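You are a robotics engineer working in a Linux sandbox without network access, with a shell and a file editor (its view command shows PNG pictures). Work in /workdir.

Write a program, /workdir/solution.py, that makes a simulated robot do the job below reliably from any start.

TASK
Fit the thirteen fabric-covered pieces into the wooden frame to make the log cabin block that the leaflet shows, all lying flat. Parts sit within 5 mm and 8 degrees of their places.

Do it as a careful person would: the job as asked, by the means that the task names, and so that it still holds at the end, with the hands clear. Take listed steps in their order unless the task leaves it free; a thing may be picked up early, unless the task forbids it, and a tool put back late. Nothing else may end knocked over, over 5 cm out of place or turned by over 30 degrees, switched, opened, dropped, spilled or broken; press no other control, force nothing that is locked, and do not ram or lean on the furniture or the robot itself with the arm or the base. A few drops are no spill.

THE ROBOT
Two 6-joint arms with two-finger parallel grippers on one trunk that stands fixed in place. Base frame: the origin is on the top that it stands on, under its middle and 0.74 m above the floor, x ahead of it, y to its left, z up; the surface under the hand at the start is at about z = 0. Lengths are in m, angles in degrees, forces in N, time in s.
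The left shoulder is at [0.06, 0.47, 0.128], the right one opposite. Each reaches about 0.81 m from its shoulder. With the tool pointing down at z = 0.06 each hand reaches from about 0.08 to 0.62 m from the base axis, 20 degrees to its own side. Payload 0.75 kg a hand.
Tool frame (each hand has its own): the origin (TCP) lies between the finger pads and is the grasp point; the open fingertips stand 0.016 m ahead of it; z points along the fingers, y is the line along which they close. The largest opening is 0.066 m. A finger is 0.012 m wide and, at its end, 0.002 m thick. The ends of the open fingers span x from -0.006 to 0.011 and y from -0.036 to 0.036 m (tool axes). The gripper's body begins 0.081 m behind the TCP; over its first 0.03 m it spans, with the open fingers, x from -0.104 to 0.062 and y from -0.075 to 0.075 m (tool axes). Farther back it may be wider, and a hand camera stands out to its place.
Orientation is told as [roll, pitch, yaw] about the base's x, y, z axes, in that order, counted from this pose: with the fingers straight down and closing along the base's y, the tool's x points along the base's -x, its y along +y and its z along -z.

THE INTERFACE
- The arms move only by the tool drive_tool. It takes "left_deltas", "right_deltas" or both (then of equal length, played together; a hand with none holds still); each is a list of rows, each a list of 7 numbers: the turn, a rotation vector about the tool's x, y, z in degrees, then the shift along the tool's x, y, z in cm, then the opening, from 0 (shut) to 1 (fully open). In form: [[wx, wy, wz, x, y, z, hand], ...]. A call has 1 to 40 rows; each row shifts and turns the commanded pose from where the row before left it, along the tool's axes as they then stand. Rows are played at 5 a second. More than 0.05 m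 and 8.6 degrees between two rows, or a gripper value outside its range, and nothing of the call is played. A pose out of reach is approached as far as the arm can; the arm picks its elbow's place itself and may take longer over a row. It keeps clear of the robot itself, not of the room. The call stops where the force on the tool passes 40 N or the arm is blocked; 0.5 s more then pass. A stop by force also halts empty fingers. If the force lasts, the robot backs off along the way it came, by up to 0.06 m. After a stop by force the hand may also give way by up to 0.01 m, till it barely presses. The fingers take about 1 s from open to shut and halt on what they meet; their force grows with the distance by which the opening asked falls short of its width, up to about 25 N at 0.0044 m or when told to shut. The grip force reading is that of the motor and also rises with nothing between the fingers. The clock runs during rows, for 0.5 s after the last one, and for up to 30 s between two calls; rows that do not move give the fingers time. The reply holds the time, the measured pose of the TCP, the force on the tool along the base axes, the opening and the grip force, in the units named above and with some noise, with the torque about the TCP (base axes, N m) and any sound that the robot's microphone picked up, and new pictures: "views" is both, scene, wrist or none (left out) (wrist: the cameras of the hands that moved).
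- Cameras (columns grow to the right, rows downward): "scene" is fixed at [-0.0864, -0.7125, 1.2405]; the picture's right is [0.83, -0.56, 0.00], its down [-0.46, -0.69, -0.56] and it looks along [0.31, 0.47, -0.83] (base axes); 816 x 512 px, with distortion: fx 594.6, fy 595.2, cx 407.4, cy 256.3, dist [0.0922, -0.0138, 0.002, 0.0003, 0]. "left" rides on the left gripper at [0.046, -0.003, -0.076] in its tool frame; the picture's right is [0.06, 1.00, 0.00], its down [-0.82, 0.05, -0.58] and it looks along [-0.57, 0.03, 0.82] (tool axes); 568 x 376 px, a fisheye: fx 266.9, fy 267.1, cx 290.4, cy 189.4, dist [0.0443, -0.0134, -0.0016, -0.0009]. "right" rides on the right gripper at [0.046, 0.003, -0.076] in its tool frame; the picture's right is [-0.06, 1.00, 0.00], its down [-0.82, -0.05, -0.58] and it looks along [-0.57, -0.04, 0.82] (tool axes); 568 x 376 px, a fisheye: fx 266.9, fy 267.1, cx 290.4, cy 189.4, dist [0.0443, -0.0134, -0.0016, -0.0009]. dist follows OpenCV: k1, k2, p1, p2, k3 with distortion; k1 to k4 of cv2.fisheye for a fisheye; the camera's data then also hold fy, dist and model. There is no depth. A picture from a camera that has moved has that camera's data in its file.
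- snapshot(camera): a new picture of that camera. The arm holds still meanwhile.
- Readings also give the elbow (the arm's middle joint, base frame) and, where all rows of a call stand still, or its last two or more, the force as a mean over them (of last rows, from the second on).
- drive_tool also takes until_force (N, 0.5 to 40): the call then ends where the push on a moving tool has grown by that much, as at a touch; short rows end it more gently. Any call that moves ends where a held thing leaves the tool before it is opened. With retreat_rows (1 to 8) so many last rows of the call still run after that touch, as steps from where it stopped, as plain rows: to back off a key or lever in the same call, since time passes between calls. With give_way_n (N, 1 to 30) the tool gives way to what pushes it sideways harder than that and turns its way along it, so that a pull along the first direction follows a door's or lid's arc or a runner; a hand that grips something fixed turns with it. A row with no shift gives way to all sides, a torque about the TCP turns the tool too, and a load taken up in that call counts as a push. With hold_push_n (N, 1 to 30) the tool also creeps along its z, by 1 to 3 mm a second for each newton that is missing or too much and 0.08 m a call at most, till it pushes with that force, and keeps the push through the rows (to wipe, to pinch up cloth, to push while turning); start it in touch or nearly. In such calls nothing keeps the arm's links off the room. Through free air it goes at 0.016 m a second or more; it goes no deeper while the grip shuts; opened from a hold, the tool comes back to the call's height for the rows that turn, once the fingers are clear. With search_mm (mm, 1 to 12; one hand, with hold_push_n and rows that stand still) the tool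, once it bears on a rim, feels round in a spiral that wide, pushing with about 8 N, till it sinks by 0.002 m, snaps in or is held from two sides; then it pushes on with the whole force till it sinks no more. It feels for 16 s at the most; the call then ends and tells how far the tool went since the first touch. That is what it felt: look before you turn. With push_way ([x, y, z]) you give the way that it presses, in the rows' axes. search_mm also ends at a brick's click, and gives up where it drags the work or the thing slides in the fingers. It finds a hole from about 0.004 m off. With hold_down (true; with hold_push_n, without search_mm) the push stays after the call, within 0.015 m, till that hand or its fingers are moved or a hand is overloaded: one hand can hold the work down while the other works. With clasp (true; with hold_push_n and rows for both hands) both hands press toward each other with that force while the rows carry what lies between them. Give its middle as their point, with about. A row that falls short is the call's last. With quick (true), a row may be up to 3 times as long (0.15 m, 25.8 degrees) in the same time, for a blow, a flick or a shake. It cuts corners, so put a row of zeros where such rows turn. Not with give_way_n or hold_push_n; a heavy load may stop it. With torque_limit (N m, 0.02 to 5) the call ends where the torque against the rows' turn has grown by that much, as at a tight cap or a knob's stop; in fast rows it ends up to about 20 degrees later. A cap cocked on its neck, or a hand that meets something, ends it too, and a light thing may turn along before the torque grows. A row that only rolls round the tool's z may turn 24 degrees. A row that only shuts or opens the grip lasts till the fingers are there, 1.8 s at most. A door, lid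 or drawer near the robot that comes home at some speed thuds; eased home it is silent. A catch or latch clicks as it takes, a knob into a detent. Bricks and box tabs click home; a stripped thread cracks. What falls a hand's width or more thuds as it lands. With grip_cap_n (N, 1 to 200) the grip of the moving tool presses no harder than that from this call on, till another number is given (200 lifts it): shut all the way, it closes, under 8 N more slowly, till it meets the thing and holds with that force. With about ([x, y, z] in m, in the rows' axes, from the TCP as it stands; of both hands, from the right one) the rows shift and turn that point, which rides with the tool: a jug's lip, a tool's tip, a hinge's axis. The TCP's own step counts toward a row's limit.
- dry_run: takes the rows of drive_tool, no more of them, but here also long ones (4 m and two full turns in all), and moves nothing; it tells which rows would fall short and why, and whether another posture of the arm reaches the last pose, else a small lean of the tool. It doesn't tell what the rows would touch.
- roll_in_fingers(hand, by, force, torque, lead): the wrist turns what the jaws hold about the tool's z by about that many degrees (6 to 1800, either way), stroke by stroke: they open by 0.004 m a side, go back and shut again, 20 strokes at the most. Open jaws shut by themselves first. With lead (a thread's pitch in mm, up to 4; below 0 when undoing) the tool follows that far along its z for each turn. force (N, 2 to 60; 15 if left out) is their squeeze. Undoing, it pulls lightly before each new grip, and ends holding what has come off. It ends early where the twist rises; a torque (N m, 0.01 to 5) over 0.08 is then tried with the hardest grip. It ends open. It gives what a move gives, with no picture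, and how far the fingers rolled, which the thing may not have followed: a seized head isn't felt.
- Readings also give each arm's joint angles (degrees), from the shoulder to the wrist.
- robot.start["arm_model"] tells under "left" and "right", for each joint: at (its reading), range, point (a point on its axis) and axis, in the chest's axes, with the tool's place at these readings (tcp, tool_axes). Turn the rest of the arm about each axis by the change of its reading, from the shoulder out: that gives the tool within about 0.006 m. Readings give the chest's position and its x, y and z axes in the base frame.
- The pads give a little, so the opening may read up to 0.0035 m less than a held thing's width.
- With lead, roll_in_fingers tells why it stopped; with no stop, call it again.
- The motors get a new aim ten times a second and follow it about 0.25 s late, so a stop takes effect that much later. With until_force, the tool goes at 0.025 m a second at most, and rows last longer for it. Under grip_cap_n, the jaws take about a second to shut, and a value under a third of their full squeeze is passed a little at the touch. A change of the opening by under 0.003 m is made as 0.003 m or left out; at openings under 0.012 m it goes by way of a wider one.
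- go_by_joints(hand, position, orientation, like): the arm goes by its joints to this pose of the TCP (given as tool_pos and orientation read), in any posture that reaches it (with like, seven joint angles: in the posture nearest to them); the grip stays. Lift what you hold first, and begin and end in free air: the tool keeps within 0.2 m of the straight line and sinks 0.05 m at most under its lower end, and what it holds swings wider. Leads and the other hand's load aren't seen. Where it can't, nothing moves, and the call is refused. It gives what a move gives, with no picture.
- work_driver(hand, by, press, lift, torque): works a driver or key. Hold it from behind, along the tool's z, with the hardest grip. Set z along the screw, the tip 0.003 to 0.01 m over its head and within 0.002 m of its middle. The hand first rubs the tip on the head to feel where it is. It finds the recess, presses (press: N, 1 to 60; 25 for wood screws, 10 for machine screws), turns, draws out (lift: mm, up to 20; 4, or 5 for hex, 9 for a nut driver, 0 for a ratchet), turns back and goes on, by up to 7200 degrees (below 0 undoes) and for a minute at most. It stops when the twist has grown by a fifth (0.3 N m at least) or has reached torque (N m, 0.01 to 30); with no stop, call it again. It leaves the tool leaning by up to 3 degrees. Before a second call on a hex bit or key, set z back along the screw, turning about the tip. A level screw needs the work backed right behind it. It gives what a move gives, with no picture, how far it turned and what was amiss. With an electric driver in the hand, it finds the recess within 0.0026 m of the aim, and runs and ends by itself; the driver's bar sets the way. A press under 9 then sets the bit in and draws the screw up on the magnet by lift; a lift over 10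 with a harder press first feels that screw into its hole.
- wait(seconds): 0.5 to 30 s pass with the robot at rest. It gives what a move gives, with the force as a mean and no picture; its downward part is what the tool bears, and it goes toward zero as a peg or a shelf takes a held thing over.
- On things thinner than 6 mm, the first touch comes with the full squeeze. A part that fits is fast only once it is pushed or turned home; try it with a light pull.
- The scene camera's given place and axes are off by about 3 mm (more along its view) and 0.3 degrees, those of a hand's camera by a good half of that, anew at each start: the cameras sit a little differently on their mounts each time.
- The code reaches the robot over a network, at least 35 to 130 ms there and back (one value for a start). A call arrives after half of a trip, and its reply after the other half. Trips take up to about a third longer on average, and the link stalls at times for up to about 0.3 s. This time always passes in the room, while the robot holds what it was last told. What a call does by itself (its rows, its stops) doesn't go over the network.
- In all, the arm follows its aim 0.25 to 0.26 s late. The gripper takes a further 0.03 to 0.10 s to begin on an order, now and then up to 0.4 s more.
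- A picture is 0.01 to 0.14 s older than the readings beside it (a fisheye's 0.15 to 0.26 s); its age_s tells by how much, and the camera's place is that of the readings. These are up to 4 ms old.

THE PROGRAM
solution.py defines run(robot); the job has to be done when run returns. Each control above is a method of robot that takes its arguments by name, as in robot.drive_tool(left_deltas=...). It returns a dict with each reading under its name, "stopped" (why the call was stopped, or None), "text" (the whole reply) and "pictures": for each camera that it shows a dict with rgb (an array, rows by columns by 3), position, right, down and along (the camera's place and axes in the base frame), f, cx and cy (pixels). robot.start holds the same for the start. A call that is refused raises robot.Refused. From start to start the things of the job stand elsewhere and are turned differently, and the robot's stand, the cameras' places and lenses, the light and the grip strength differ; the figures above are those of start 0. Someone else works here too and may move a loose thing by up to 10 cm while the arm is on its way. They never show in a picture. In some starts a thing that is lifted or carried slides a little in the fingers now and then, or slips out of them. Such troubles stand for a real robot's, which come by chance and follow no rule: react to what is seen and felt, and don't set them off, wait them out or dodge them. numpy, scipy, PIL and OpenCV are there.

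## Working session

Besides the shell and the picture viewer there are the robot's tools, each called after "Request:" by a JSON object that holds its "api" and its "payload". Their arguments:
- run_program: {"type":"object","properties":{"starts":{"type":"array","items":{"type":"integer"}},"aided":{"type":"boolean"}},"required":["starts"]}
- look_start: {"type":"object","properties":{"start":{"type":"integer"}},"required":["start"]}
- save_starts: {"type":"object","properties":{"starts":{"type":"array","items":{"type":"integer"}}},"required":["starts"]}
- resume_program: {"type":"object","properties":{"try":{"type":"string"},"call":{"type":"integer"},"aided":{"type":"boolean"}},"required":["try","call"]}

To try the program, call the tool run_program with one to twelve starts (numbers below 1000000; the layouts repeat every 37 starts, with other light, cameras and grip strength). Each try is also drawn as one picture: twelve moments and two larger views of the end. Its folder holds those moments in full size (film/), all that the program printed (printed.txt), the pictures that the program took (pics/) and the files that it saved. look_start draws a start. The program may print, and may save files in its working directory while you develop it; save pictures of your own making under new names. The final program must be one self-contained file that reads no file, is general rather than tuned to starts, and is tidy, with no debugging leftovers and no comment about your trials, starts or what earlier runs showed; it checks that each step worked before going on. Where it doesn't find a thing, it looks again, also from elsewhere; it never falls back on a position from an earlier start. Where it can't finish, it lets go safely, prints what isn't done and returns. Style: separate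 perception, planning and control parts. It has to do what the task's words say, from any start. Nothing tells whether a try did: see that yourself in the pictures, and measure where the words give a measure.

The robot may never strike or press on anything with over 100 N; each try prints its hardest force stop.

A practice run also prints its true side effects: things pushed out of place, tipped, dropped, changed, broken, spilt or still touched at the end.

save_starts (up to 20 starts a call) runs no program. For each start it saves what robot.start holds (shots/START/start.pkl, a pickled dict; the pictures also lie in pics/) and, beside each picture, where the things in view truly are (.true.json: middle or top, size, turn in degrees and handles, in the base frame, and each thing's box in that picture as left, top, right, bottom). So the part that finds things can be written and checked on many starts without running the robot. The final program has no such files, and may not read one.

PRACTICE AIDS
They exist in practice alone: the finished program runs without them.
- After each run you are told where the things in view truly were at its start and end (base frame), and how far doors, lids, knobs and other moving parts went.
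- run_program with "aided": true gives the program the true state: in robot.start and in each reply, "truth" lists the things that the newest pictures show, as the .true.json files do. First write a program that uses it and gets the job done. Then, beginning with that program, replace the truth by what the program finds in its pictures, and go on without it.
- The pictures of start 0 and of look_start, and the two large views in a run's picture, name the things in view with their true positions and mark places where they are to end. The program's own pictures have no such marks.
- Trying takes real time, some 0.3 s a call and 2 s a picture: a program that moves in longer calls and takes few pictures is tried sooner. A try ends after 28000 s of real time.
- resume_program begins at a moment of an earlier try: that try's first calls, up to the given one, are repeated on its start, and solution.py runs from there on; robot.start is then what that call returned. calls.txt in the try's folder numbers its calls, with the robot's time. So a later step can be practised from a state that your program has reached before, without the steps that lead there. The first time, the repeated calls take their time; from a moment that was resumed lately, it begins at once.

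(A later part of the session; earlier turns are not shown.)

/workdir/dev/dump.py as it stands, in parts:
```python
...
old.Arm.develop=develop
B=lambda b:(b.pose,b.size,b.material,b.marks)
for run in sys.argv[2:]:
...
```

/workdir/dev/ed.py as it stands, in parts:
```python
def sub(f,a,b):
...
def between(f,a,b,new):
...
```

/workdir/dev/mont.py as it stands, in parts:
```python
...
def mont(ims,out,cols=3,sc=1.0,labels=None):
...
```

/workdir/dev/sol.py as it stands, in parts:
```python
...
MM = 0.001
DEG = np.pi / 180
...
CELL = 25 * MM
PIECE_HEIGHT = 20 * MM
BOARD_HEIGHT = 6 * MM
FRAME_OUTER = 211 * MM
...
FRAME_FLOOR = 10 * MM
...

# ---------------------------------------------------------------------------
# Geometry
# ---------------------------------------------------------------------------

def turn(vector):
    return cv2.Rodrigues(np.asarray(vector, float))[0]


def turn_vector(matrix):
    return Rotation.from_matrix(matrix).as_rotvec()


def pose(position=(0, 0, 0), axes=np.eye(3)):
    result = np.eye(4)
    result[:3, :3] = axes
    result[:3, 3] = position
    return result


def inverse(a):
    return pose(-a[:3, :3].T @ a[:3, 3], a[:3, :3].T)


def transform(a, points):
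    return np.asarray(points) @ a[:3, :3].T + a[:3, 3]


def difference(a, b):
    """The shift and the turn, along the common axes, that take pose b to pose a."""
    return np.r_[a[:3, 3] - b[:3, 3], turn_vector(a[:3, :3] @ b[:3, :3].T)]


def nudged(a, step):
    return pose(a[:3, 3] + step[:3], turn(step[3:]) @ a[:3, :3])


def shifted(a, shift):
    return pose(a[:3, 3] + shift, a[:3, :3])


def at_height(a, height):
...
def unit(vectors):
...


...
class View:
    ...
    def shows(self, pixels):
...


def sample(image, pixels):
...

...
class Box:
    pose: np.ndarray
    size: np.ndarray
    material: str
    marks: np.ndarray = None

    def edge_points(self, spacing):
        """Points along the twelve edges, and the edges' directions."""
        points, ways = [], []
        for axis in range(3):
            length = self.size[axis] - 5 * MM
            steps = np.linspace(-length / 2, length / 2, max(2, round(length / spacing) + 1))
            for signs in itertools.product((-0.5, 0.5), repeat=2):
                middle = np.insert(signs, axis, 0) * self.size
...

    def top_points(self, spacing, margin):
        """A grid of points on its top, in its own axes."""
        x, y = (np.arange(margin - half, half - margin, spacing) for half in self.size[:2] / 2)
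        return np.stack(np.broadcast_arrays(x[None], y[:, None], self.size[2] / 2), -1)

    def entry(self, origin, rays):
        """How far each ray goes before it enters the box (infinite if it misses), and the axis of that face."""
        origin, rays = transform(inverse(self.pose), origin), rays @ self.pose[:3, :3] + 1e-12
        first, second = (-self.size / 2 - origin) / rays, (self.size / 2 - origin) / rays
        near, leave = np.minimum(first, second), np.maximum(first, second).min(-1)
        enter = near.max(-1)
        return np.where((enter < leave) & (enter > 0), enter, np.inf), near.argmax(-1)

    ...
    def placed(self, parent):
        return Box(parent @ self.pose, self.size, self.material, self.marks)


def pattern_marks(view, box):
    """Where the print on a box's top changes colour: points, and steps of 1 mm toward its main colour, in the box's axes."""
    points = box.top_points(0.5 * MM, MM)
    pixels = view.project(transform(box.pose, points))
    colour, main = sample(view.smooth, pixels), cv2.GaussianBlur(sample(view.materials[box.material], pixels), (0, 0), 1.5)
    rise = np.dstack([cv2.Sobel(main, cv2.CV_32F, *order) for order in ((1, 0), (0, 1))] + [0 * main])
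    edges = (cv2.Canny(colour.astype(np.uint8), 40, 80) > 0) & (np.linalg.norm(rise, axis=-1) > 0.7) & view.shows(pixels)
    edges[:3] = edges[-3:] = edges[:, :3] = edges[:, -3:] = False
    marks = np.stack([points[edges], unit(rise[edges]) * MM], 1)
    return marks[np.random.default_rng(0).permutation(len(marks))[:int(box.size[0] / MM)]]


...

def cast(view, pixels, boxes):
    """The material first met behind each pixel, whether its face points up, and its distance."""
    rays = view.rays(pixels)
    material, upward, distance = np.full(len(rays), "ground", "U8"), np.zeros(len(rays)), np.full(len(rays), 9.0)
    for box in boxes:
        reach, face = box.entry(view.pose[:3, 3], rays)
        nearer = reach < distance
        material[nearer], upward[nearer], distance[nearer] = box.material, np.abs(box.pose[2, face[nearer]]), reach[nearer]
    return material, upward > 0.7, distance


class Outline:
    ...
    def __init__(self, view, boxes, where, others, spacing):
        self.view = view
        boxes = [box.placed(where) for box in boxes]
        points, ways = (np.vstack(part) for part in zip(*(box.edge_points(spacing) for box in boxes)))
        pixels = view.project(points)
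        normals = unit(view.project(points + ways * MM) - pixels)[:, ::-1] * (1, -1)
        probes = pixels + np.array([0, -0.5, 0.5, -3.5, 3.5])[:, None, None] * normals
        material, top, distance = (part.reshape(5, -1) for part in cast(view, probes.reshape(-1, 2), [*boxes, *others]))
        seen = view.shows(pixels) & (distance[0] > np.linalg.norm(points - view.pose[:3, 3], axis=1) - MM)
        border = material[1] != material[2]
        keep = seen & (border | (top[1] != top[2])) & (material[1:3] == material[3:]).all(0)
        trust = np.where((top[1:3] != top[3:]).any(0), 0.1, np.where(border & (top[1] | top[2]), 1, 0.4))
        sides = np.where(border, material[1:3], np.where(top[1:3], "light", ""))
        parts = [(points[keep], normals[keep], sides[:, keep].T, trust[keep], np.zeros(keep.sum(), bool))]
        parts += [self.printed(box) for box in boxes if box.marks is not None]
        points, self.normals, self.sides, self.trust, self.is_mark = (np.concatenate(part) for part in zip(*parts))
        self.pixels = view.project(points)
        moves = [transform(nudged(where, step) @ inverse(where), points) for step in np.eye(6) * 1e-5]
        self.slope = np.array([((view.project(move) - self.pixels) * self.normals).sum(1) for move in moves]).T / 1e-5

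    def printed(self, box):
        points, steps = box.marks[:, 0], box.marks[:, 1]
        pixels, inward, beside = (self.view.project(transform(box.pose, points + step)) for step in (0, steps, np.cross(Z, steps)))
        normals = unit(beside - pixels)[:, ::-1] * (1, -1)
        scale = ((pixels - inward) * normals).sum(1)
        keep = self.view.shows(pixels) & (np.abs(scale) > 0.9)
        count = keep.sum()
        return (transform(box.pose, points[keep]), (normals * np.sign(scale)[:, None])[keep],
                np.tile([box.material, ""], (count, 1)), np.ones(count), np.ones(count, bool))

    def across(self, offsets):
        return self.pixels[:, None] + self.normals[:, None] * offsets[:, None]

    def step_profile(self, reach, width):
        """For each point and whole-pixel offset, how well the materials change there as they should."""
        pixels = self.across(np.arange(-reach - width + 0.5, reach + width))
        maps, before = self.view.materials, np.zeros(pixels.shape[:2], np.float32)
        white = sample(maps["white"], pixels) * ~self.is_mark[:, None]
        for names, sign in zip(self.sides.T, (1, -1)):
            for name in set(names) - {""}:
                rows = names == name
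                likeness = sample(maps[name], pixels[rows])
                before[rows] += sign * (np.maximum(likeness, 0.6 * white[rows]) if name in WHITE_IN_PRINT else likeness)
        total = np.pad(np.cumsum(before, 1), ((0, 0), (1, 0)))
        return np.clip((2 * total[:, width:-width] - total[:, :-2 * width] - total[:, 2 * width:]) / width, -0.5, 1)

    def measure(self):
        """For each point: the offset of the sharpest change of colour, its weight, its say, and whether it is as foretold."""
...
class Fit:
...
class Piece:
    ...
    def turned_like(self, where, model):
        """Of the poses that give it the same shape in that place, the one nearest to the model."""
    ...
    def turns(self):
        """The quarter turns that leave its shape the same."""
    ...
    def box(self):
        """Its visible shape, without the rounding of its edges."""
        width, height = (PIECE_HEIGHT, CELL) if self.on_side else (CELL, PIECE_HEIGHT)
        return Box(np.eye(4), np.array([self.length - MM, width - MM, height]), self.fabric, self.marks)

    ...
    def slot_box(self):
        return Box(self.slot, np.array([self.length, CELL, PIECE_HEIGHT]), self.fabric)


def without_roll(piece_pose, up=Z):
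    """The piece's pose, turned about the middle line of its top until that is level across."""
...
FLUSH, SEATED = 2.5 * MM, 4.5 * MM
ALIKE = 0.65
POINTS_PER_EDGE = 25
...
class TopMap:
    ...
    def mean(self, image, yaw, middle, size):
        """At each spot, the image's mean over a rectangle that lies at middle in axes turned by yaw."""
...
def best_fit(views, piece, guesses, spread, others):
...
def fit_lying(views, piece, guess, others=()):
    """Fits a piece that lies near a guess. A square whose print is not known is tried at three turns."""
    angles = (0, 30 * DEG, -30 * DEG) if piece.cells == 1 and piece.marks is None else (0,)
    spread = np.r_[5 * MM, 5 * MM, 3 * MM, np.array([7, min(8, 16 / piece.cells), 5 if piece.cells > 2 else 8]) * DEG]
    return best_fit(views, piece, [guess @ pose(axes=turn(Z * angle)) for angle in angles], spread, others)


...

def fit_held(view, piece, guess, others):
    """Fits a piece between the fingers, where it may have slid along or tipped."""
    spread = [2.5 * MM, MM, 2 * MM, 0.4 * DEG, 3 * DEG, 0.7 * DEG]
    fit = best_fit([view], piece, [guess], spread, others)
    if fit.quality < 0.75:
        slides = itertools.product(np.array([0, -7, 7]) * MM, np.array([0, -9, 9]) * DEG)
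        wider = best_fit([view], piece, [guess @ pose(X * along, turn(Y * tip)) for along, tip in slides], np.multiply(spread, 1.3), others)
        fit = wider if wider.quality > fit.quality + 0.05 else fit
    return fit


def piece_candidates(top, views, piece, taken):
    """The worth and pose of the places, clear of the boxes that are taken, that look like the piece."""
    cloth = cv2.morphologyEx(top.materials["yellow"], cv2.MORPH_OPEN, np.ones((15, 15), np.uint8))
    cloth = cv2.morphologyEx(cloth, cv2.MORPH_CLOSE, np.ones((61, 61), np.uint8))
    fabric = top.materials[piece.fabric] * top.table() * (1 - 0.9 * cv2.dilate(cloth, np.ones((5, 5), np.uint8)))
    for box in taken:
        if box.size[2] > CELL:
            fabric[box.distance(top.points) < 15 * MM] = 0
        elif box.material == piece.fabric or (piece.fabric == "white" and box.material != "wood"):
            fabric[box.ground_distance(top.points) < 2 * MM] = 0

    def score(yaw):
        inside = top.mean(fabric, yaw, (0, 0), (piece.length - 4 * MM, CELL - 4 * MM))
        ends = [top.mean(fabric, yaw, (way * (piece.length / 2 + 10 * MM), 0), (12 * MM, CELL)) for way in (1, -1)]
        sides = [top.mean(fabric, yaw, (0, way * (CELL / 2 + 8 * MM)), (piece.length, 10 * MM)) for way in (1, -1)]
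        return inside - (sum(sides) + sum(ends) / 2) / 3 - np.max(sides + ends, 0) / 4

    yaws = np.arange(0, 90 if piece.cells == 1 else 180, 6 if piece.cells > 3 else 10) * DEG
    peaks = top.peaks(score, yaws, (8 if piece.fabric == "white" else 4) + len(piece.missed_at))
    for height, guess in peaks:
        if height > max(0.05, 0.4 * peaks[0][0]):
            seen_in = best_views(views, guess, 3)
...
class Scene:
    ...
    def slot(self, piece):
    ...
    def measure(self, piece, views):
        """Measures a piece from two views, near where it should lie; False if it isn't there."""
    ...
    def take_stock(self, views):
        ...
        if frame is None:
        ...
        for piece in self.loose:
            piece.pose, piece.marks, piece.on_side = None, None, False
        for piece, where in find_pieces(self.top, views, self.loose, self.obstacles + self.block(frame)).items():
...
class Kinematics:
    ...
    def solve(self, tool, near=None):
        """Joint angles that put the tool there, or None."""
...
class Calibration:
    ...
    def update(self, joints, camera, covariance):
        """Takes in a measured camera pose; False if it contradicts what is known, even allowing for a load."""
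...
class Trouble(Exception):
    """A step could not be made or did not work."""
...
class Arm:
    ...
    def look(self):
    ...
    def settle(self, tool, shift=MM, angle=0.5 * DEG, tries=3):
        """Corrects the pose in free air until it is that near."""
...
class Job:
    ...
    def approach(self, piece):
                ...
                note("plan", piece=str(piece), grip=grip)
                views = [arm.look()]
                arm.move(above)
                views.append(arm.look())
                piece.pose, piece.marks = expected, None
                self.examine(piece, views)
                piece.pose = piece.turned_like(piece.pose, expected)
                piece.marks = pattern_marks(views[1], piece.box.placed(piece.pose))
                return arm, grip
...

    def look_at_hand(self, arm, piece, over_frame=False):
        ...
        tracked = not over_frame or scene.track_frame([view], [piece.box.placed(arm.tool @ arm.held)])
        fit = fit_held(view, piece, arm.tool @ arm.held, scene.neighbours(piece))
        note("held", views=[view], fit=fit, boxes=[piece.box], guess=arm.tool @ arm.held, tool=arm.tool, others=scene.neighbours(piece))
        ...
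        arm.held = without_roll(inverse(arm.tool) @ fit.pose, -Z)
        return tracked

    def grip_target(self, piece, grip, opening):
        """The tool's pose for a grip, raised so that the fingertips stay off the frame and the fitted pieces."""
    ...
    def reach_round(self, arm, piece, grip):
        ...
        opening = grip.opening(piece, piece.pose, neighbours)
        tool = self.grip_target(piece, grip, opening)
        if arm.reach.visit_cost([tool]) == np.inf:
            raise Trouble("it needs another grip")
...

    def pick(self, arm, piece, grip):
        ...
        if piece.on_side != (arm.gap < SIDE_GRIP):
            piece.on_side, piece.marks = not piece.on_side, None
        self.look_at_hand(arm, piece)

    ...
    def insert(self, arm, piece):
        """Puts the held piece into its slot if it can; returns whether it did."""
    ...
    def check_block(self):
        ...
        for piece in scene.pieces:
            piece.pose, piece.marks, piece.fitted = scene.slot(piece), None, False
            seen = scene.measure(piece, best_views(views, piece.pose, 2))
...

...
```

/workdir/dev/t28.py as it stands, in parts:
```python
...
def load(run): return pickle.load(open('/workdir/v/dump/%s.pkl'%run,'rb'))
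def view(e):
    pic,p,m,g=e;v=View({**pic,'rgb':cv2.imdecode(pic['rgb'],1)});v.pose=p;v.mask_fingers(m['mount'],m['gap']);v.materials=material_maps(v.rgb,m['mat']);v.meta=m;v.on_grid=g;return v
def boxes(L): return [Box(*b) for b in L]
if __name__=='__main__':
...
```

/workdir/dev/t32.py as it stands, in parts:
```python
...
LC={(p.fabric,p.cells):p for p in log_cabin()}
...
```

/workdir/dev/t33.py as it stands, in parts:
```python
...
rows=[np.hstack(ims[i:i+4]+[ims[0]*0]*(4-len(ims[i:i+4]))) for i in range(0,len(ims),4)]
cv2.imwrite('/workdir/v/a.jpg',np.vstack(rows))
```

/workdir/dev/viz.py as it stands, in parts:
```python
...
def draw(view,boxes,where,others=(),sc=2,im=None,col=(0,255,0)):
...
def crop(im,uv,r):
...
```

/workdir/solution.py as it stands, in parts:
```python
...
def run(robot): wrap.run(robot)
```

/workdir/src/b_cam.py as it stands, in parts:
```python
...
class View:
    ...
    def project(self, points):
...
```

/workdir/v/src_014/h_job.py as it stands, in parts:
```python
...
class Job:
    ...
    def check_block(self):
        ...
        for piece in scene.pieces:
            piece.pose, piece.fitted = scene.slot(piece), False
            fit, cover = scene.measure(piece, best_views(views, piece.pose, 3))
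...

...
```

```bash
cd /workdir/dev; rm -f ../v/a.jpg; python3 - <<'E'
from t28 import *
ims=[]
def add(run,tag,lo,hi):
    for e in load(run):
        if lo<=e['n']<=hi and e['tag']==tag:
            for v in e['views']:
                v=view(v);c=v.project(e['pose'][:3,3])*2
                im=draw(v,boxes(e['boxes']),e['pose'],boxes(e['others']),2);im[cv2.resize(v.open,None,fx=2,fy=2)==0]//=2
                ims.append(crop(im,c,150));cv2.putText(ims[-1],'%s %d g%d'%(run[9:],e['n'],v.on_grid),(4,16),0,.5,(0,0,255),1)
add('014_start42','piece',646,646);add('014_start42','piece',695,695);add('014_start42','held',495,510);add('014_start59','held',575,630)
mont(ims,'/workdir/v/a.jpg',5)
E
```

```text
(no output)
```

View /workdir/v/a.jpg

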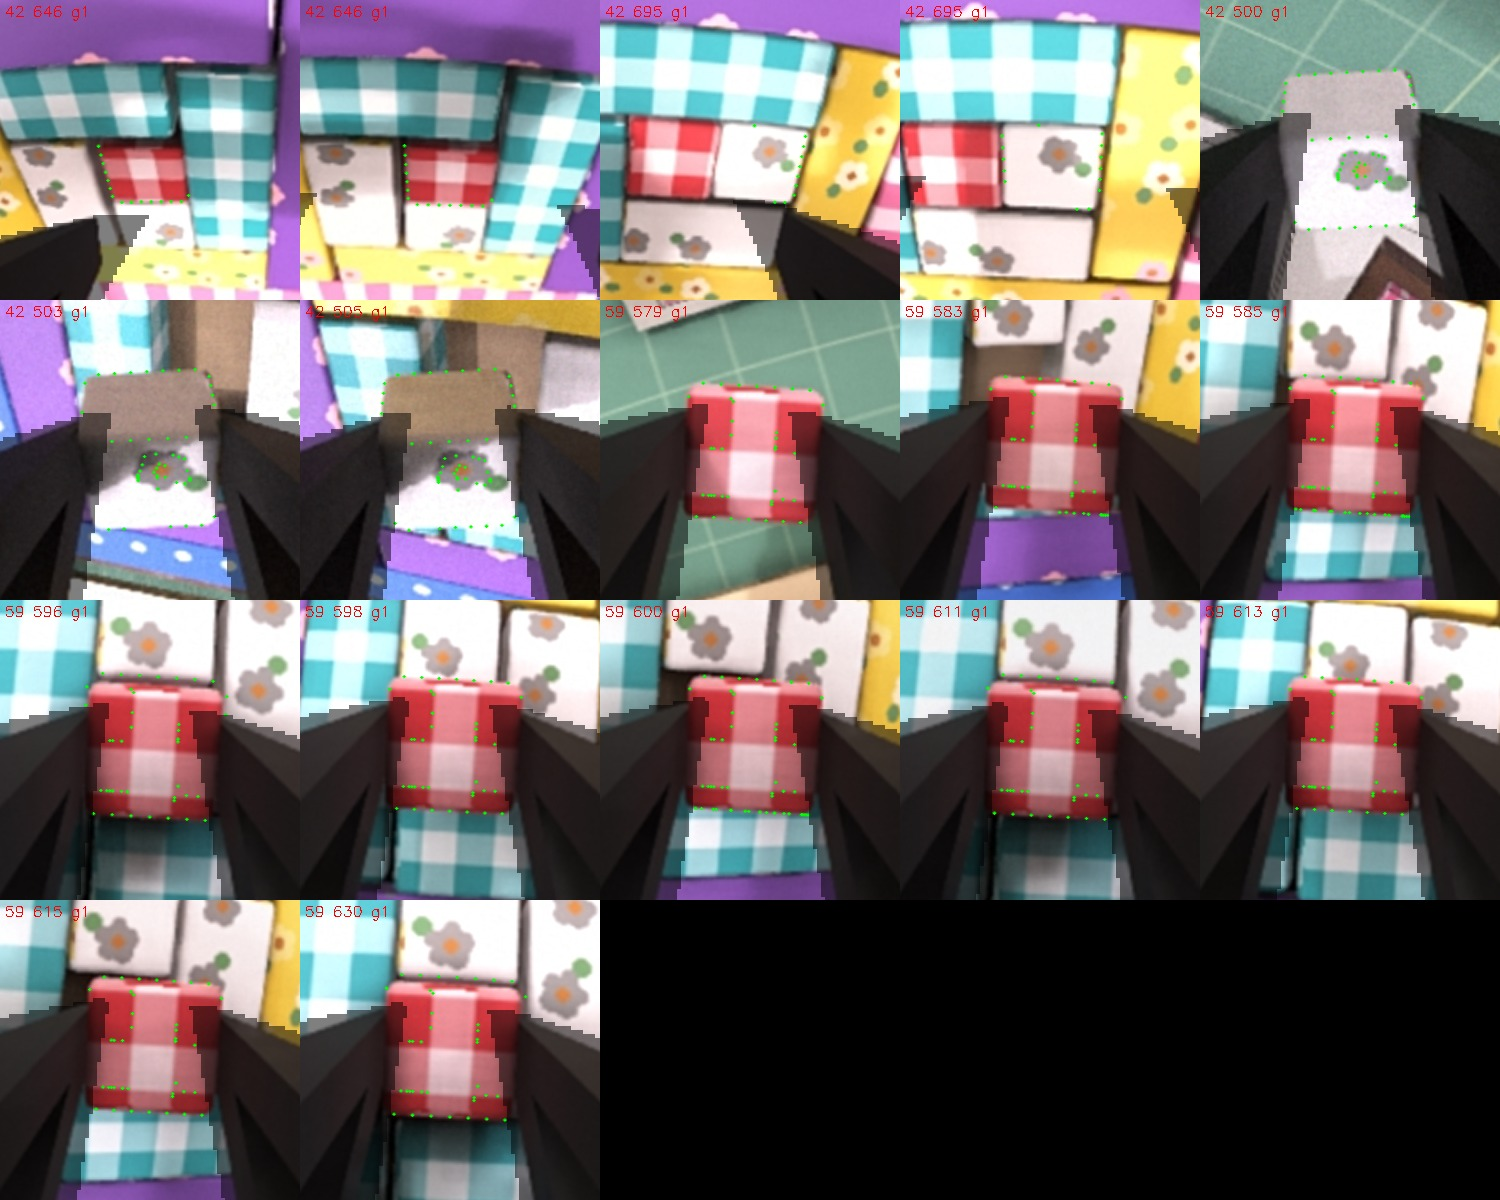

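```bash
cd /workdir/dev; cat > t38.py <<'E'
"""caches approach pose + following held views"""
from t32 import *
import sol
last={}
def note(tag,**k): last.update(k)
sol.note=note
class S(Scene):
    def neighbours(s,p): return s.O
for run in sys.argv[1:]:
    out=[]
    for e in load(run):
        b=e['boxes'][0]
        if e['tag']=='piece' and len(e['views'])==2 and b[3] is None:
            V=[view(v) for v in e['views']];sc=S();sc.O=boxes(e['others']);sc.frame=sc.O[0].pose@pose(-Z*FRAME_FLOOR/2)
            p=[q for q in sc.pieces if (q.fabric,q.cells)==(b[2],round(b[1][0]/CELL))][0];p.pose=e['guess']
            ok=sc.measure(p,V);p.pose=p.turned_like(p.pose,e['pose']);corr=inverse(e['pose'])@p.pose
            out.append(dict(run=run,n=e['n'],p=(p.fabric,p.cells),pose=p.pose,corr=corr,view=e['views'][1],held=[],side=p.on_side))
        elif e['tag']=='held': out[-1]['held'].append(e)
    pickle.dump([o for o in out if o['held']],open('../v/dump_h_%s.pkl'%run,'wb'))
E
(python3 t38.py 014_start37 014_start42 014_start43 014_start50 &  python3 t38.py 014_start59 014_start62 014_start67 014_start72; wait)
cat > t39.py <<'E'
from t32 import *
LUM=float(sys.argv[1]);NW=float(sys.argv[2])
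def detail(view, points):
    pixels = view.project(points)
    colour = np.log(sample(view.smooth, pixels) + 20)
    colour -= (1-LUM)*colour.mean(-1,keepdims=True)
    shown=view.shows(pixels).astype(np.float32)
    seen = cv2.erode(shown, np.ones((3, 3), np.uint8)) > 0
    f=lambda s:cv2.GaussianBlur(colour*shown[...,None], (0, 0), s)/(cv2.GaussianBlur(shown, (0, 0), s)[...,None]+1e-6)
    return f(1.0)-f(3), seen
def track(view,box,known,spread):
    points, top = box.top_points(0.7 * MM, 1.5 * MM), pose(Z * box.size[2] / 2)
    probes = np.array([.2*MM,.2*MM,0.3 * MM, DEG, DEG * CELL / box.size[0],.5*DEG * CELL / box.size[0]])
    prior = np.diag(np.array(spread) ** -2)
    def moved(step): return box.pose @ top @ pose(step[:3], turn(step[3:])) @ inverse(top)
    def compare(step, seen=None):
        details, shown = zip(known,detail(view, transform(moved(step), points)))
        seen = shown[0] & shown[1] if seen is None else seen
        return unit(details[0][seen].ravel()) - unit(details[1][seen].ravel()), seen
    def likeness(step):
        miss, seen = compare(step)
        return float(1 - miss @ miss / 2) * min(1, seen.sum() / 200)
    step=max((np.array([x,y,0,0,0,0])*MM for x in np.arange(-4,4.1,1.3) for y in (-1.3,0,1.3)),key=likeness)
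    for _ in range(8):
        miss, seen = compare(step)
        slope = np.array([compare(step + probe, seen)[0] - compare(step - probe, seen)[0] for probe in np.diag(probes)]).T / (2 * probes)
        weighted = slope.T * seen.sum() / NW / (miss @ miss + 0.02)
        step = step - np.linalg.solve(weighted @ slope + prior, weighted @ miss + prior @ step)
    return likeness(step), moved(step)
R=[]
for f in sorted(glob.glob('../v/dump_h_*')):
    for o in pickle.load(open(f,'rb')):
        p=replace(LC[o['p']]);v0=view(o['view']);known=detail(v0,transform(o['pose'],p.box.top_points(.7*MM,1.5*MM)));held=None;p.marks=pattern_marks(v0,p.box.placed(o['pose']));hm=None
        for i,e in enumerate(o['held']):
            v=view(e['views'][0])
            if held is None:
                h=inverse(e['tool'])@e['guess']@o['corr'];al=unit(h[:3,0]*(1,0,1));hm=held=pose(h[:3,3]*(1,0,1),np.column_stack([al,Y,np.cross(al,Y)]))
            g=e['tool']@held
            l,w=track(v,p.box.placed(g),known,[2.5 * MM, MM, 2 * MM, 0.4 * DEG, 3 * DEG, 0.7 * DEG])
            held=without_roll(inverse(e['tool'])@w,-Z);d=np.kron(np.eye(2),g[:3,:3]).T@difference(w,g)
            r=dict(run=o['run'][9:],n=e['n'],p=o['p'],i=i,l=l,d=d/np.r_[[MM]*3,[DEG]*3],held=held)
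            if len(sys.argv)>4:
                g=e['tool']@hm;fm=fit_held(v,p,g,boxes(e['others']));hm=without_roll(inverse(e['tool'])@fm.pose,-Z)
                r.update(dm=np.kron(np.eye(2),g[:3,:3]).T@difference(fm.pose,g)/np.r_[[MM]*3,[DEG]*3],hm=hm)
            R.append(r)
pickle.dump(R,open(sys.argv[3],'wb'))
E
cat > t40.py <<'E'
from viz import *
import sys
for f in sys.argv[1:]:
  R=pickle.load(open(f,'rb'));print(f)
  for cells in ((1,),(2,3),(4,5,6,7)):
    for first in (1,0):
        S=[r for r in R if r['p'][1] in cells and (r['i']==0)==first]
        for k in ('d','dm'):
            if k in S[0]:
                E=np.array([r[k] for r in S])[:,[0,1,2,4,5]];print(cells,first,len(S),'%-2s'%k,'mean',E.mean(0),'rms',np.sqrt((E**2).mean(0)),'max',abs(E).max(0),np.percentile([r['l'] for r in S],[0,10,50]) if k=='d' else '')
E
time (python3 t39.py 1 50 /tmp/h1.pkl m & python3 t39.py .35 50 /tmp/h2.pkl; wait); python3 t40.py /tmp/h1.pkl /tmp/h2.pkl
```

```text
/tmp/h1.pkl
(1,) 1 22 d  mean [ 0.18  0.1  -0.02 -0.1  -0.03] rms [1.   0.4  0.72 0.85 0.12] max [2.68 1.35 1.6  2.32 0.29] [0.47 0.87 0.93]
(1,) 1 22 dm mean [ 1.13  0.18 -1.31  0.43 -0.01] rms [1.55 0.32 1.62 1.76 0.22] max [3.03 0.84 2.78 5.5  0.47] 
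(1,) 0 59 d  mean [ 0.1  -0.02 -0.21  0.06  0.  ] rms [0.39 0.2  0.51 0.74 0.11] max [1.01 1.4  1.28 2.19 0.4 ] [0.65 0.74 0.91]
(1,) 0 59 dm mean [-0.14  0.02  0.22  0.07  0.05] rms [0.53 0.17 1.56 1.72 0.29] max [ 1.63  0.83  5.92 11.04  1.13] 
(2, 3) 1 40 d  mean [ 0.34  0.12 -0.16 -0.43 -0.  ] rms [0.63 0.24 0.59 0.82 0.2 ] max [1.99 0.57 2.25 1.8  0.49] [0.77 0.83 0.93]
(2, 3) 1 40 dm mean [ 0.17  0.11 -0.09  0.32  0.  ] rms [0.44 0.2  0.52 0.65 0.27] max [1.3  0.54 1.18 2.08 0.91] 
(2, 3) 0 96 d  mean [ 0.08  0.01 -0.12 -0.09  0.02] rms [0.35 0.06 0.52 0.88 0.09] max [1.5  0.28 3.14 4.91 0.41] [0.78 0.85 0.9 ]
(2, 3) 0 96 dm mean [-0.1   0.    0.09  0.1  -0.01] rms [0.31 0.08 0.56 0.58 0.19] max [1.22 0.37 3.22 2.5  0.67] 
(4, 5, 6, 7) 1 69 d  mean [ 0.18  0.23 -0.   -0.23 -0.15] rms [0.47 0.48 0.5  0.47 0.32] max [1.75 1.66 2.16 1.63 0.85] [0.69 0.83 0.94]
(4, 5, 6, 7) 1 69 dm mean [-0.08  0.13  0.31  0.1  -0.05] rms [0.47 0.33 0.5  0.34 0.24] max [2.33 0.93 2.11 1.26 0.94] 
(4, 5, 6, 7) 0 168 d  mean [ 0.02 -0.01 -0.07 -0.02 -0.02] rms [0.32 0.23 0.47 0.65 0.15] max [2.95 1.26 3.03 5.22 0.93] [0.61 0.8  0.92]
(4, 5, 6, 7) 0 168 dm mean [-0.02 -0.01 -0.03  0.   -0.02] rms [0.3  0.12 0.47 0.59 0.12] max [2.03 0.57 2.95 3.28 0.86] 
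/tmp/h2.pkl
(1,) 1 22 d  mean [ 0.19  0.08 -0.17  0.11 -0.05] rms [0.81 0.42 0.59 0.77 0.14] max [2.4  1.5  1.5  2.7  0.37] [0.5  0.89 0.93]
(1,) 0 59 d  mean [ 0.15 -0.02 -0.28  0.03  0.01] rms [0.35 0.18 0.51 0.5  0.08] max [1.05 1.3  1.38 1.64 0.3 ] [0.67 0.78 0.92]
(2, 3) 1 40 d  mean [ 0.37  0.13 -0.19 -0.55  0.  ] rms [0.66 0.25 0.59 0.85 0.21] max [2.36 0.6  2.54 2.38 0.66] [0.79 0.88 0.94]
(2, 3) 0 96 d  mean [ 0.06  0.01 -0.12 -0.07  0.01] rms [0.28 0.06 0.45 0.73 0.08] max [0.95 0.31 3.04 4.87 0.42] [0.8  0.87 0.93]
(4, 5, 6, 7) 1 69 d  mean [ 0.09  0.21  0.08 -0.15 -0.15] rms [0.38 0.45 0.54 0.44 0.32] max [1.25 1.52 2.46 1.45 1.04] [0.8  0.87 0.95]
(4, 5, 6, 7) 0 168 d  mean [-0.   -0.01 -0.05 -0.01 -0.02] rms [0.28 0.18 0.44 0.64 0.14] max [2.5  1.   3.14 4.38 0.91] [0.69 0.85 0.95]
real	1m41.259s
user	2m59.463s
sys	0m0.203s
```

```bash
cd /workdir/dev; cp -r ../src ../v/src_014b; cp sol.py ../v/sol_014b.py; cat > /tmp/e.py <<'E'
import sys;sys.path.insert(0,'/workdir/dev')
from ed import *
sub('c','''    material: str
    marks: np.ndarray = None
''','''    material: str
''')
between('c','    def top_points(self','    def entry','')
sub('c','return Box(parent @ self.pose, self.size, self.material, self.marks)','return Box(parent @ self.pose, self.size, self.material)')
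between('c','def pattern_marks','def cast(','')
between('c','        trust = np.where((top[1:3]','        moves = ','''        self.trust = np.where((top[1:3] != top[3:]).any(0), 0.1, np.where(border & (top[1] | top[2]), 1, 0.4))[keep]
        self.sides = np.where(border, material[1:3], np.where(top[1:3], "light", ""))[:, keep].T
        points, self.pixels, self.normals = points[keep], pixels[keep], normals[keep]
''')
between('c','    def printed(self','    def across','')
sub('c','white = sample(maps["white"], pixels) * ~self.is_mark[:, None]','white = sample(maps["white"], pixels)')
open('/workdir/src/c_colour.py','a').write('''# ---------------------------------------------------------------------------
# Perception: the fabrics' prints
# ---------------------------------------------------------------------------

def top_print(view, box):
    """The fine pattern on a box's top as from straight above, with shadows played down, and where the view shows it."""
    x, y = (np.arange(1.5 * MM - half, half - 1.5 * MM, 0.7 * MM) for half in box.size[:2] / 2)
    pixels = view.project(transform(box.pose, np.stack(np.broadcast_arrays(x[None], y[:, None], box.size[2] / 2), -1)))
    colour, shown = np.log(sample(view.smooth, pixels) + 20), view.shows(pixels).astype(np.float32)
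    colour = (colour - 0.65 * colour.mean(-1, keepdims=True)) * shown[..., None]
    fine, coarse = (cv2.GaussianBlur(colour, (0, 0), width) / (cv2.GaussianBlur(shown, (0, 0), width)[..., None] + 1e-6) for width in (1, 3))
    return fine - coarse, cv2.erode(shown, np.ones((3, 3), np.uint8)) > 0


def match_prints(prints_of, box, spread, starts):
    """Moves a box until the two prints that prints_of(box) gives agree. Returns their likeness and its pose.

    It begins at the best of the starts. These and the spread are steps of its top along its own axes.
    """
    top, free = pose(Z * box.size[2] / 2), np.flatnonzero(spread)
    probes = np.diag(np.r_[np.full(3, 0.25 * MM), DEG, np.full(2, 0.4 * MM / box.size[0])])[free]
    prior = np.diag(np.asarray(spread)[free] ** -2)

    def moved(step):
        return box.pose @ top @ pose(step[:3], turn(step[3:])) @ inverse(top)

    def compare(step, seen=None):
        (first, in_first), (second, in_second) = prints_of(replace(box, pose=moved(step)))
        seen = in_first & in_second if seen is None else seen
        return unit(first[seen].ravel()) - unit(second[seen].ravel()), seen

    def likeness(step):
        miss, seen = compare(step)
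        return float(1 - miss @ miss / 2) * min(1, seen.sum() / 200)

    start = np.array(max(starts, key=likeness), float)
    step = start.copy()
    for _ in range(7):
        miss, seen = compare(step)
        slope = np.array([(compare(step + probe, seen)[0] - compare(step - probe, seen)[0]) / (2 * probe.sum()) for probe in probes])
        weighted = slope * seen.sum() / 50 / (miss @ miss + 0.02)
        step[free] -= np.linalg.solve(weighted @ slope.T + prior, weighted @ miss + prior @ (step - start)[free])
    return likeness(step), moved(step)


def match_top(views, box):
    """Raises and tilts a box until two views agree on its top. Returns their likeness and its pose."""
    def matched(rolls, pitches):
        starts = itertools.product([0], [0], np.arange(-8, 23, 2) * MM, rolls, pitches, [0])
        return match_prints(lambda moved: [top_print(view, moved) for view in views], box, [0, 0, 5 * MM, 6 * DEG, 6 * DEG, 0], starts)

    likeness, where = matched([0], [0])
    if likeness < 0.85:
        wider = matched(np.array([0, -25, 25]) * DEG, np.array([0, -8, 8, -16, 16]) * MM / box.size[0])
        likeness, where = wider if wider[0] > likeness + 0.03 else (likeness, where)
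    return likeness, where @ pose(-Z * PADDING)


def track_print(view, box, known, spread):
    """Lays a box's known print on what a view shows near it. Returns their likeness and its pose."""
    starts = itertools.product(np.arange(-4, 4.1, 4 / 3) * MM, np.array([0, -4, 4]) / 3 * MM, *[[0]] * 4)
    return match_prints(lambda moved: (known, top_print(view, moved)), box, spread, starts)


''')
sub('a','BOARD_HEIGHT =','PADDING = 0.5 * MM\nBOARD_HEIGHT =')
sub('d','    marks: np.ndarray = None\n','    known_print: tuple = None\n')
sub('d','self.fabric, self.marks)','self.fabric)')
sub('d','''A square whose print is not known is tried at three turns."""''','''A square is tried at three turns."""''')
sub('d','if piece.cells == 1 and piece.marks is None else','if piece.cells == 1 else')
between('d','def fit_held','def piece_candidates','''def fit_held(view, piece, guess, others):
    """Finds a piece between the fingers, where it may have slid along or tipped. Returns its print's likeness and its pose."""
    spread = np.array([2.5 * MM, MM, 2 * MM, 0.4 * DEG, 3 * DEG, 0.7 * DEG])

    def tracked(start):
        return track_print(view, piece.box.placed(start), piece.known_print, spread)

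    def worth(match):
        return match[0] + 0.4 * best_fit([view], piece, [match[1]], spread / 10, others).quality

    first = tracked(guess)
    if first[0] > 0.8 and np.abs(difference(first[1], guess) / spread).max() < 1.2:
        return first
    slides = itertools.product(np.array([0, -8, 8]) * MM, np.array([0, -10, 10]) * DEG)
    starts = [best_fit([view], piece, [guess @ pose(X * along, turn(Y * tip))], 1.3 * spread, others).pose for along, tip in slides]
    other = max(map(tracked, starts), key=worth)
    return other if worth(other) > worth(first) + 0.04 else first


''')
sub('d','piece.pose, piece.marks, piece.on_side = None, None, False','piece.pose, piece.on_side = None, False')
sub('h','''                piece.pose, piece.marks = expected, None
''','''                piece.pose = expected
''')
sub('h','piece.marks = pattern_marks(views[1], piece.box.placed(piece.pose))','piece.known_print = top_print(views[1], piece.box.placed(piece.pose))')
between('h','        fit = fit_held(view','        return tracked','''        likeness, where = fit_held(view, piece, arm.tool @ arm.held, scene.neighbours(piece))
        note("held", views=[view], fit=Fit(where, None, likeness, 0), boxes=[piece.box], guess=arm.tool @ arm.held, tool=arm.tool, others=scene.neighbours(piece))
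        if not arm.grips or likeness < KNOWN_AGAIN:
            raise Trouble("it does not sit in the fingers as it should")
        arm.held = without_roll(inverse(arm.tool) @ where, -Z)
''')
between('h','        views = [arm.look()]\n        fit = fit_in_plane','        tool = self.grip_target(piece, grip, opening)\n        arm.settle(shifted','''        view = arm.look()
        likeness, where = track_print(view, piece.box.placed(piece.pose), piece.known_print, [2 * MM, 2 * MM, 0, 0, 0, 2 * DEG])
        note("near", views=[view], fit=Fit(where, None, likeness, 0), boxes=[piece.box], guess=piece.pose, others=neighbours)
        if likeness < KNOWN_AGAIN:
            raise Trouble("it no longer lies under the hand")
        piece.pose = where
''')
sub('h','''            piece.on_side, piece.marks = not piece.on_side, None
''','''            piece.on_side = not piece.on_side
            raise Trouble("it is another way up than it seemed")
''')
sub('h','piece.pose, piece.marks, piece.fitted = scene.slot(piece), None, False','piece.pose, piece.fitted = scene.slot(piece), False')
sub('d','ALIKE = 0.65','ALIKE, KNOWN_AGAIN = 0.65, 0.5')
E
python3 /tmp/e.py; python3 build.py; grep -n "marks" sol.py; tail -c 300 ../src/c_colour.py | cat -A | tail -4
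sed -i 's/Box(\*b) for b in L/Box(*b[:3]) for b in L/' t28.py; sed -i 's/b.material,b.marks)/b.material,getattr(b,"marks",None))/' dump.py
cat > t41.py <<'E'
"""held tracking with the new code; optional perturbation"""
from t32 import *
rng=np.random.default_rng(1);R=[];U=np.r_[[MM]*3,[DEG]*3]
for f in sorted(glob.glob('../v/dump_h_*'))[int(sys.argv[1])::2]:
    for o in pickle.load(open(f,'rb')):
        p=replace(LC[o['p']]);v0=view(o['view']);p.known_print=top_print(v0,p.box.placed(o['pose']));held=None
        for i,e in enumerate(o['held']):
            v=view(e['views'][0])
            if held is None:
                h=inverse(e['tool'])@e['guess']@o['corr'];al=unit(h[:3,0]*(1,0,1));held=pose(h[:3,3]*(1,0,1),np.column_stack([al,Y,np.cross(al,Y)]))
            g=e['tool']@held;t0=time.time()
            l,w=fit_held(v,p,g,boxes(e['others']));t=time.time()-t0
            held=without_roll(inverse(e['tool'])@w,-Z);A=np.kron(np.eye(2),g[:3,:3]).T
            r=dict(run=o['run'][9:],n=e['n'],p=o['p'],i=i,l=l,d=A@difference(w,g)/U,t=t)
            if i==1:
                k=rng.uniform(-1,1,3)*(10,4,14);g2=w@pose((k[0]*MM,0,k[1]*MM),turn(Y*k[2]*DEG));l2,w2=fit_held(v,p,g2,boxes(e['others']));r.update(k=k,l2=l2,d2=A@difference(w2,w)/U)
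            R.append(r)
pickle.dump(R,open(sys.argv[2],'wb'))
E
time (python3 t41.py 0 /tmp/h1.pkl & python3 t41.py 1 /tmp/h2.pkl; wait); cat > t42.py <<'E'
from viz import *
R=sum((pickle.load(open('/tmp/h%d.pkl'%i,'rb')) for i in (1,2)),[]);pickle.dump(R,open('/tmp/h3.pkl','wb'))
print('time',np.percentile([r['t'] for r in R],[50,90,100]))
for r in R:
    if r['l']<.72 or abs(r['d']).max()>2.7: print(r['run'],r['n'],r['p'],r['i'],'%.2f'%r['l'],r['d'])
S=[r for r in R if 'k' in r];B=[r for r in S if abs(r['d2'][[0,2]]).max()>2 or abs(r['d2'][4])>(4 if r['p'][1]<3 else 2)];print(len(B),'of',len(S))
for r in B: print(r['run'],r['n'],r['p'],'%.2f %.2f'%(r['l'],r['l2']),r['k'],r['d2'][[0,2,4]])
E
python3 t42.py; python3 t40.py /tmp/h3.pkl
```

```text
    starts = itertools.product(np.arange(-4, 4.1, 4 / 3) * MM, np.array([0, -4, 4]) / 3 * MM, *[[0]] * 4)$
    return match_prints(lambda moved: (known, top_print(view, moved)), box, spread, starts)$
$
$
time [0.09 0.87 1.88]
37 408 ('yellow', 3) 1 0.97 [ 0.34 -0.   -3.14 -0.06  0.86  0.11]
37 546 ('white', 2) 3 0.89 [-3.77 -0.29  3.36  0.01  3.69  0.35]
37 566 ('white', 1) 0 0.95 [ 3.   -0.18 -0.65  0.02 -0.54  0.  ]
67 492 ('white', 2) 1 0.89 [-0.95 -0.02 -0.51 -0.04  4.9  -0.1 ]
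42 79 ('blue', 7) 3 0.94 [-0.02 -0.14 -3.14 -0.09  0.44 -0.91]
42 583 ('red', 1) 0 0.96 [ 2.76 -0.1   0.26  0.11 -1.37 -0.16]
50 146 ('pink', 6) 3 0.95 [ 0.21 -0.2   0.27  0.24 -3.01  0.02]
62 709 ('red', 1) 0 0.55 [-2.58 -2.21 -0.52  0.    0.23 -0.17]
62 712 ('red', 1) 1 0.76 [ 0.15 -0.56 -1.94  0.37  8.06  0.02]
62 724 ('red', 1) 3 0.72 [ 2.91  0.07 -2.46  0.07 -9.04 -0.08]
72 275 ('purple', 5) 3 0.95 [-0.4   0.04  0.58  0.09 -3.02 -0.14]
5 of 105
37 586 ('white', 1) 0.91 0.90 [ 5.53  0.9  11.68] [-1.35  0.41  5.3 ]
67 529 ('white', 1) 0.91 0.91 [ 9.3  -0.79 -5.73] [ 2.32 -2.18 -5.71]
50 625 ('white', 1) 0.91 0.90 [-9.51  1.39 11.73] [-0.84 -0.03  4.44]
62 679 ('white', 1) 0.90 0.87 [ 3.96 -2.97 -3.47] [ 3.51 -4.08 -4.25]
72 623 ('red', 1) 0.94 0.89 [-6.24 -0.86 -7.51] [-0.5   0.56 -4.47]
/tmp/h3.pkl
(1,) 1 22 d  mean [ 0.53  0.05 -0.34  0.01 -0.02] rms [1.26 0.54 0.61 0.62 0.16] max [3.   2.21 1.52 1.37 0.33] [0.55 0.89 0.93]
(1,) 0 59 d  mean [ 0.16 -0.   -0.31  0.03  0.01] rms [0.62 0.09 0.75 1.67 0.08] max [2.91 0.56 2.46 9.04 0.29] [0.72 0.78 0.92]
(2, 3) 1 40 d  mean [ 0.34  0.13 -0.16 -0.54 -0.  ] rms [0.58 0.24 0.54 0.82 0.21] max [1.72 0.6  2.01 2.38 0.6 ] [0.79 0.88 0.94]
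(2, 3) 0 96 d  mean [-0.02  0.01 -0.04  0.02  0.01] rms [0.49 0.07 0.59 0.77 0.08] max [3.77 0.42 3.36 4.9  0.42] [0.8  0.87 0.93]
(4, 5, 6, 7) 1 69 d  mean [ 0.11  0.22  0.08 -0.15 -0.15] rms [0.45 0.45 0.48 0.42 0.33] max [2.21 1.56 1.74 1.42 1.03] [0.8  0.87 0.95]
(4, 5, 6, 7) 0 168 d  mean [ 0.   -0.02 -0.07 -0.02 -0.02] rms [0.16 0.21 0.44 0.48 0.13] max [0.67 1.36 3.14 3.02 0.91] [0.79 0.86 0.95]
real	2m11.931s
user	4m19.898s
sys	0m0.257s
```

```bash
cd /workdir/dev; rm -f ../v/a.jpg; python3 - <<'E'
from t32 import *
ims=[]
def add(v,p,w,t):
    c=v.project(w[:3,3])*2
    im=draw(v,[p.box],w,(),2);im[cv2.resize(v.open,None,fx=2,fy=2)==0]//=2
    ims.append(crop(im,c,150));cv2.putText(ims[-1],t,(4,16),0,.5,(0,0,255),1)
for run,n in(('62',702),('37',528),('37',561)):
    o=[o for o in pickle.load(open('../v/dump_h_014_start%s.pkl'%run,'rb')) if o['n']==n][0]
    p=replace(LC[o['p']]);v0=view(o['view']);p.known_print=top_print(v0,p.box.placed(o['pose']));held=None;add(v0,p,o['pose'],'approach')
    for e in o['held']:
        v=view(e['views'][0])
        if held is None:
            h=inverse(e['tool'])@e['guess']@o['corr'];al=unit(h[:3,0]*(1,0,1));held=pose(h[:3,3]*(1,0,1),np.column_stack([al,Y,np.cross(al,Y)]))
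        l,w=fit_held(v,p,e['tool']@held,boxes(e['others']));held=without_roll(inverse(e['tool'])@w,-Z);add(v,p,w,'%d %.2f'%(e['n'],l))
mont(ims,'/workdir/v/a.jpg',5)
E
```

```text
(no output)
```

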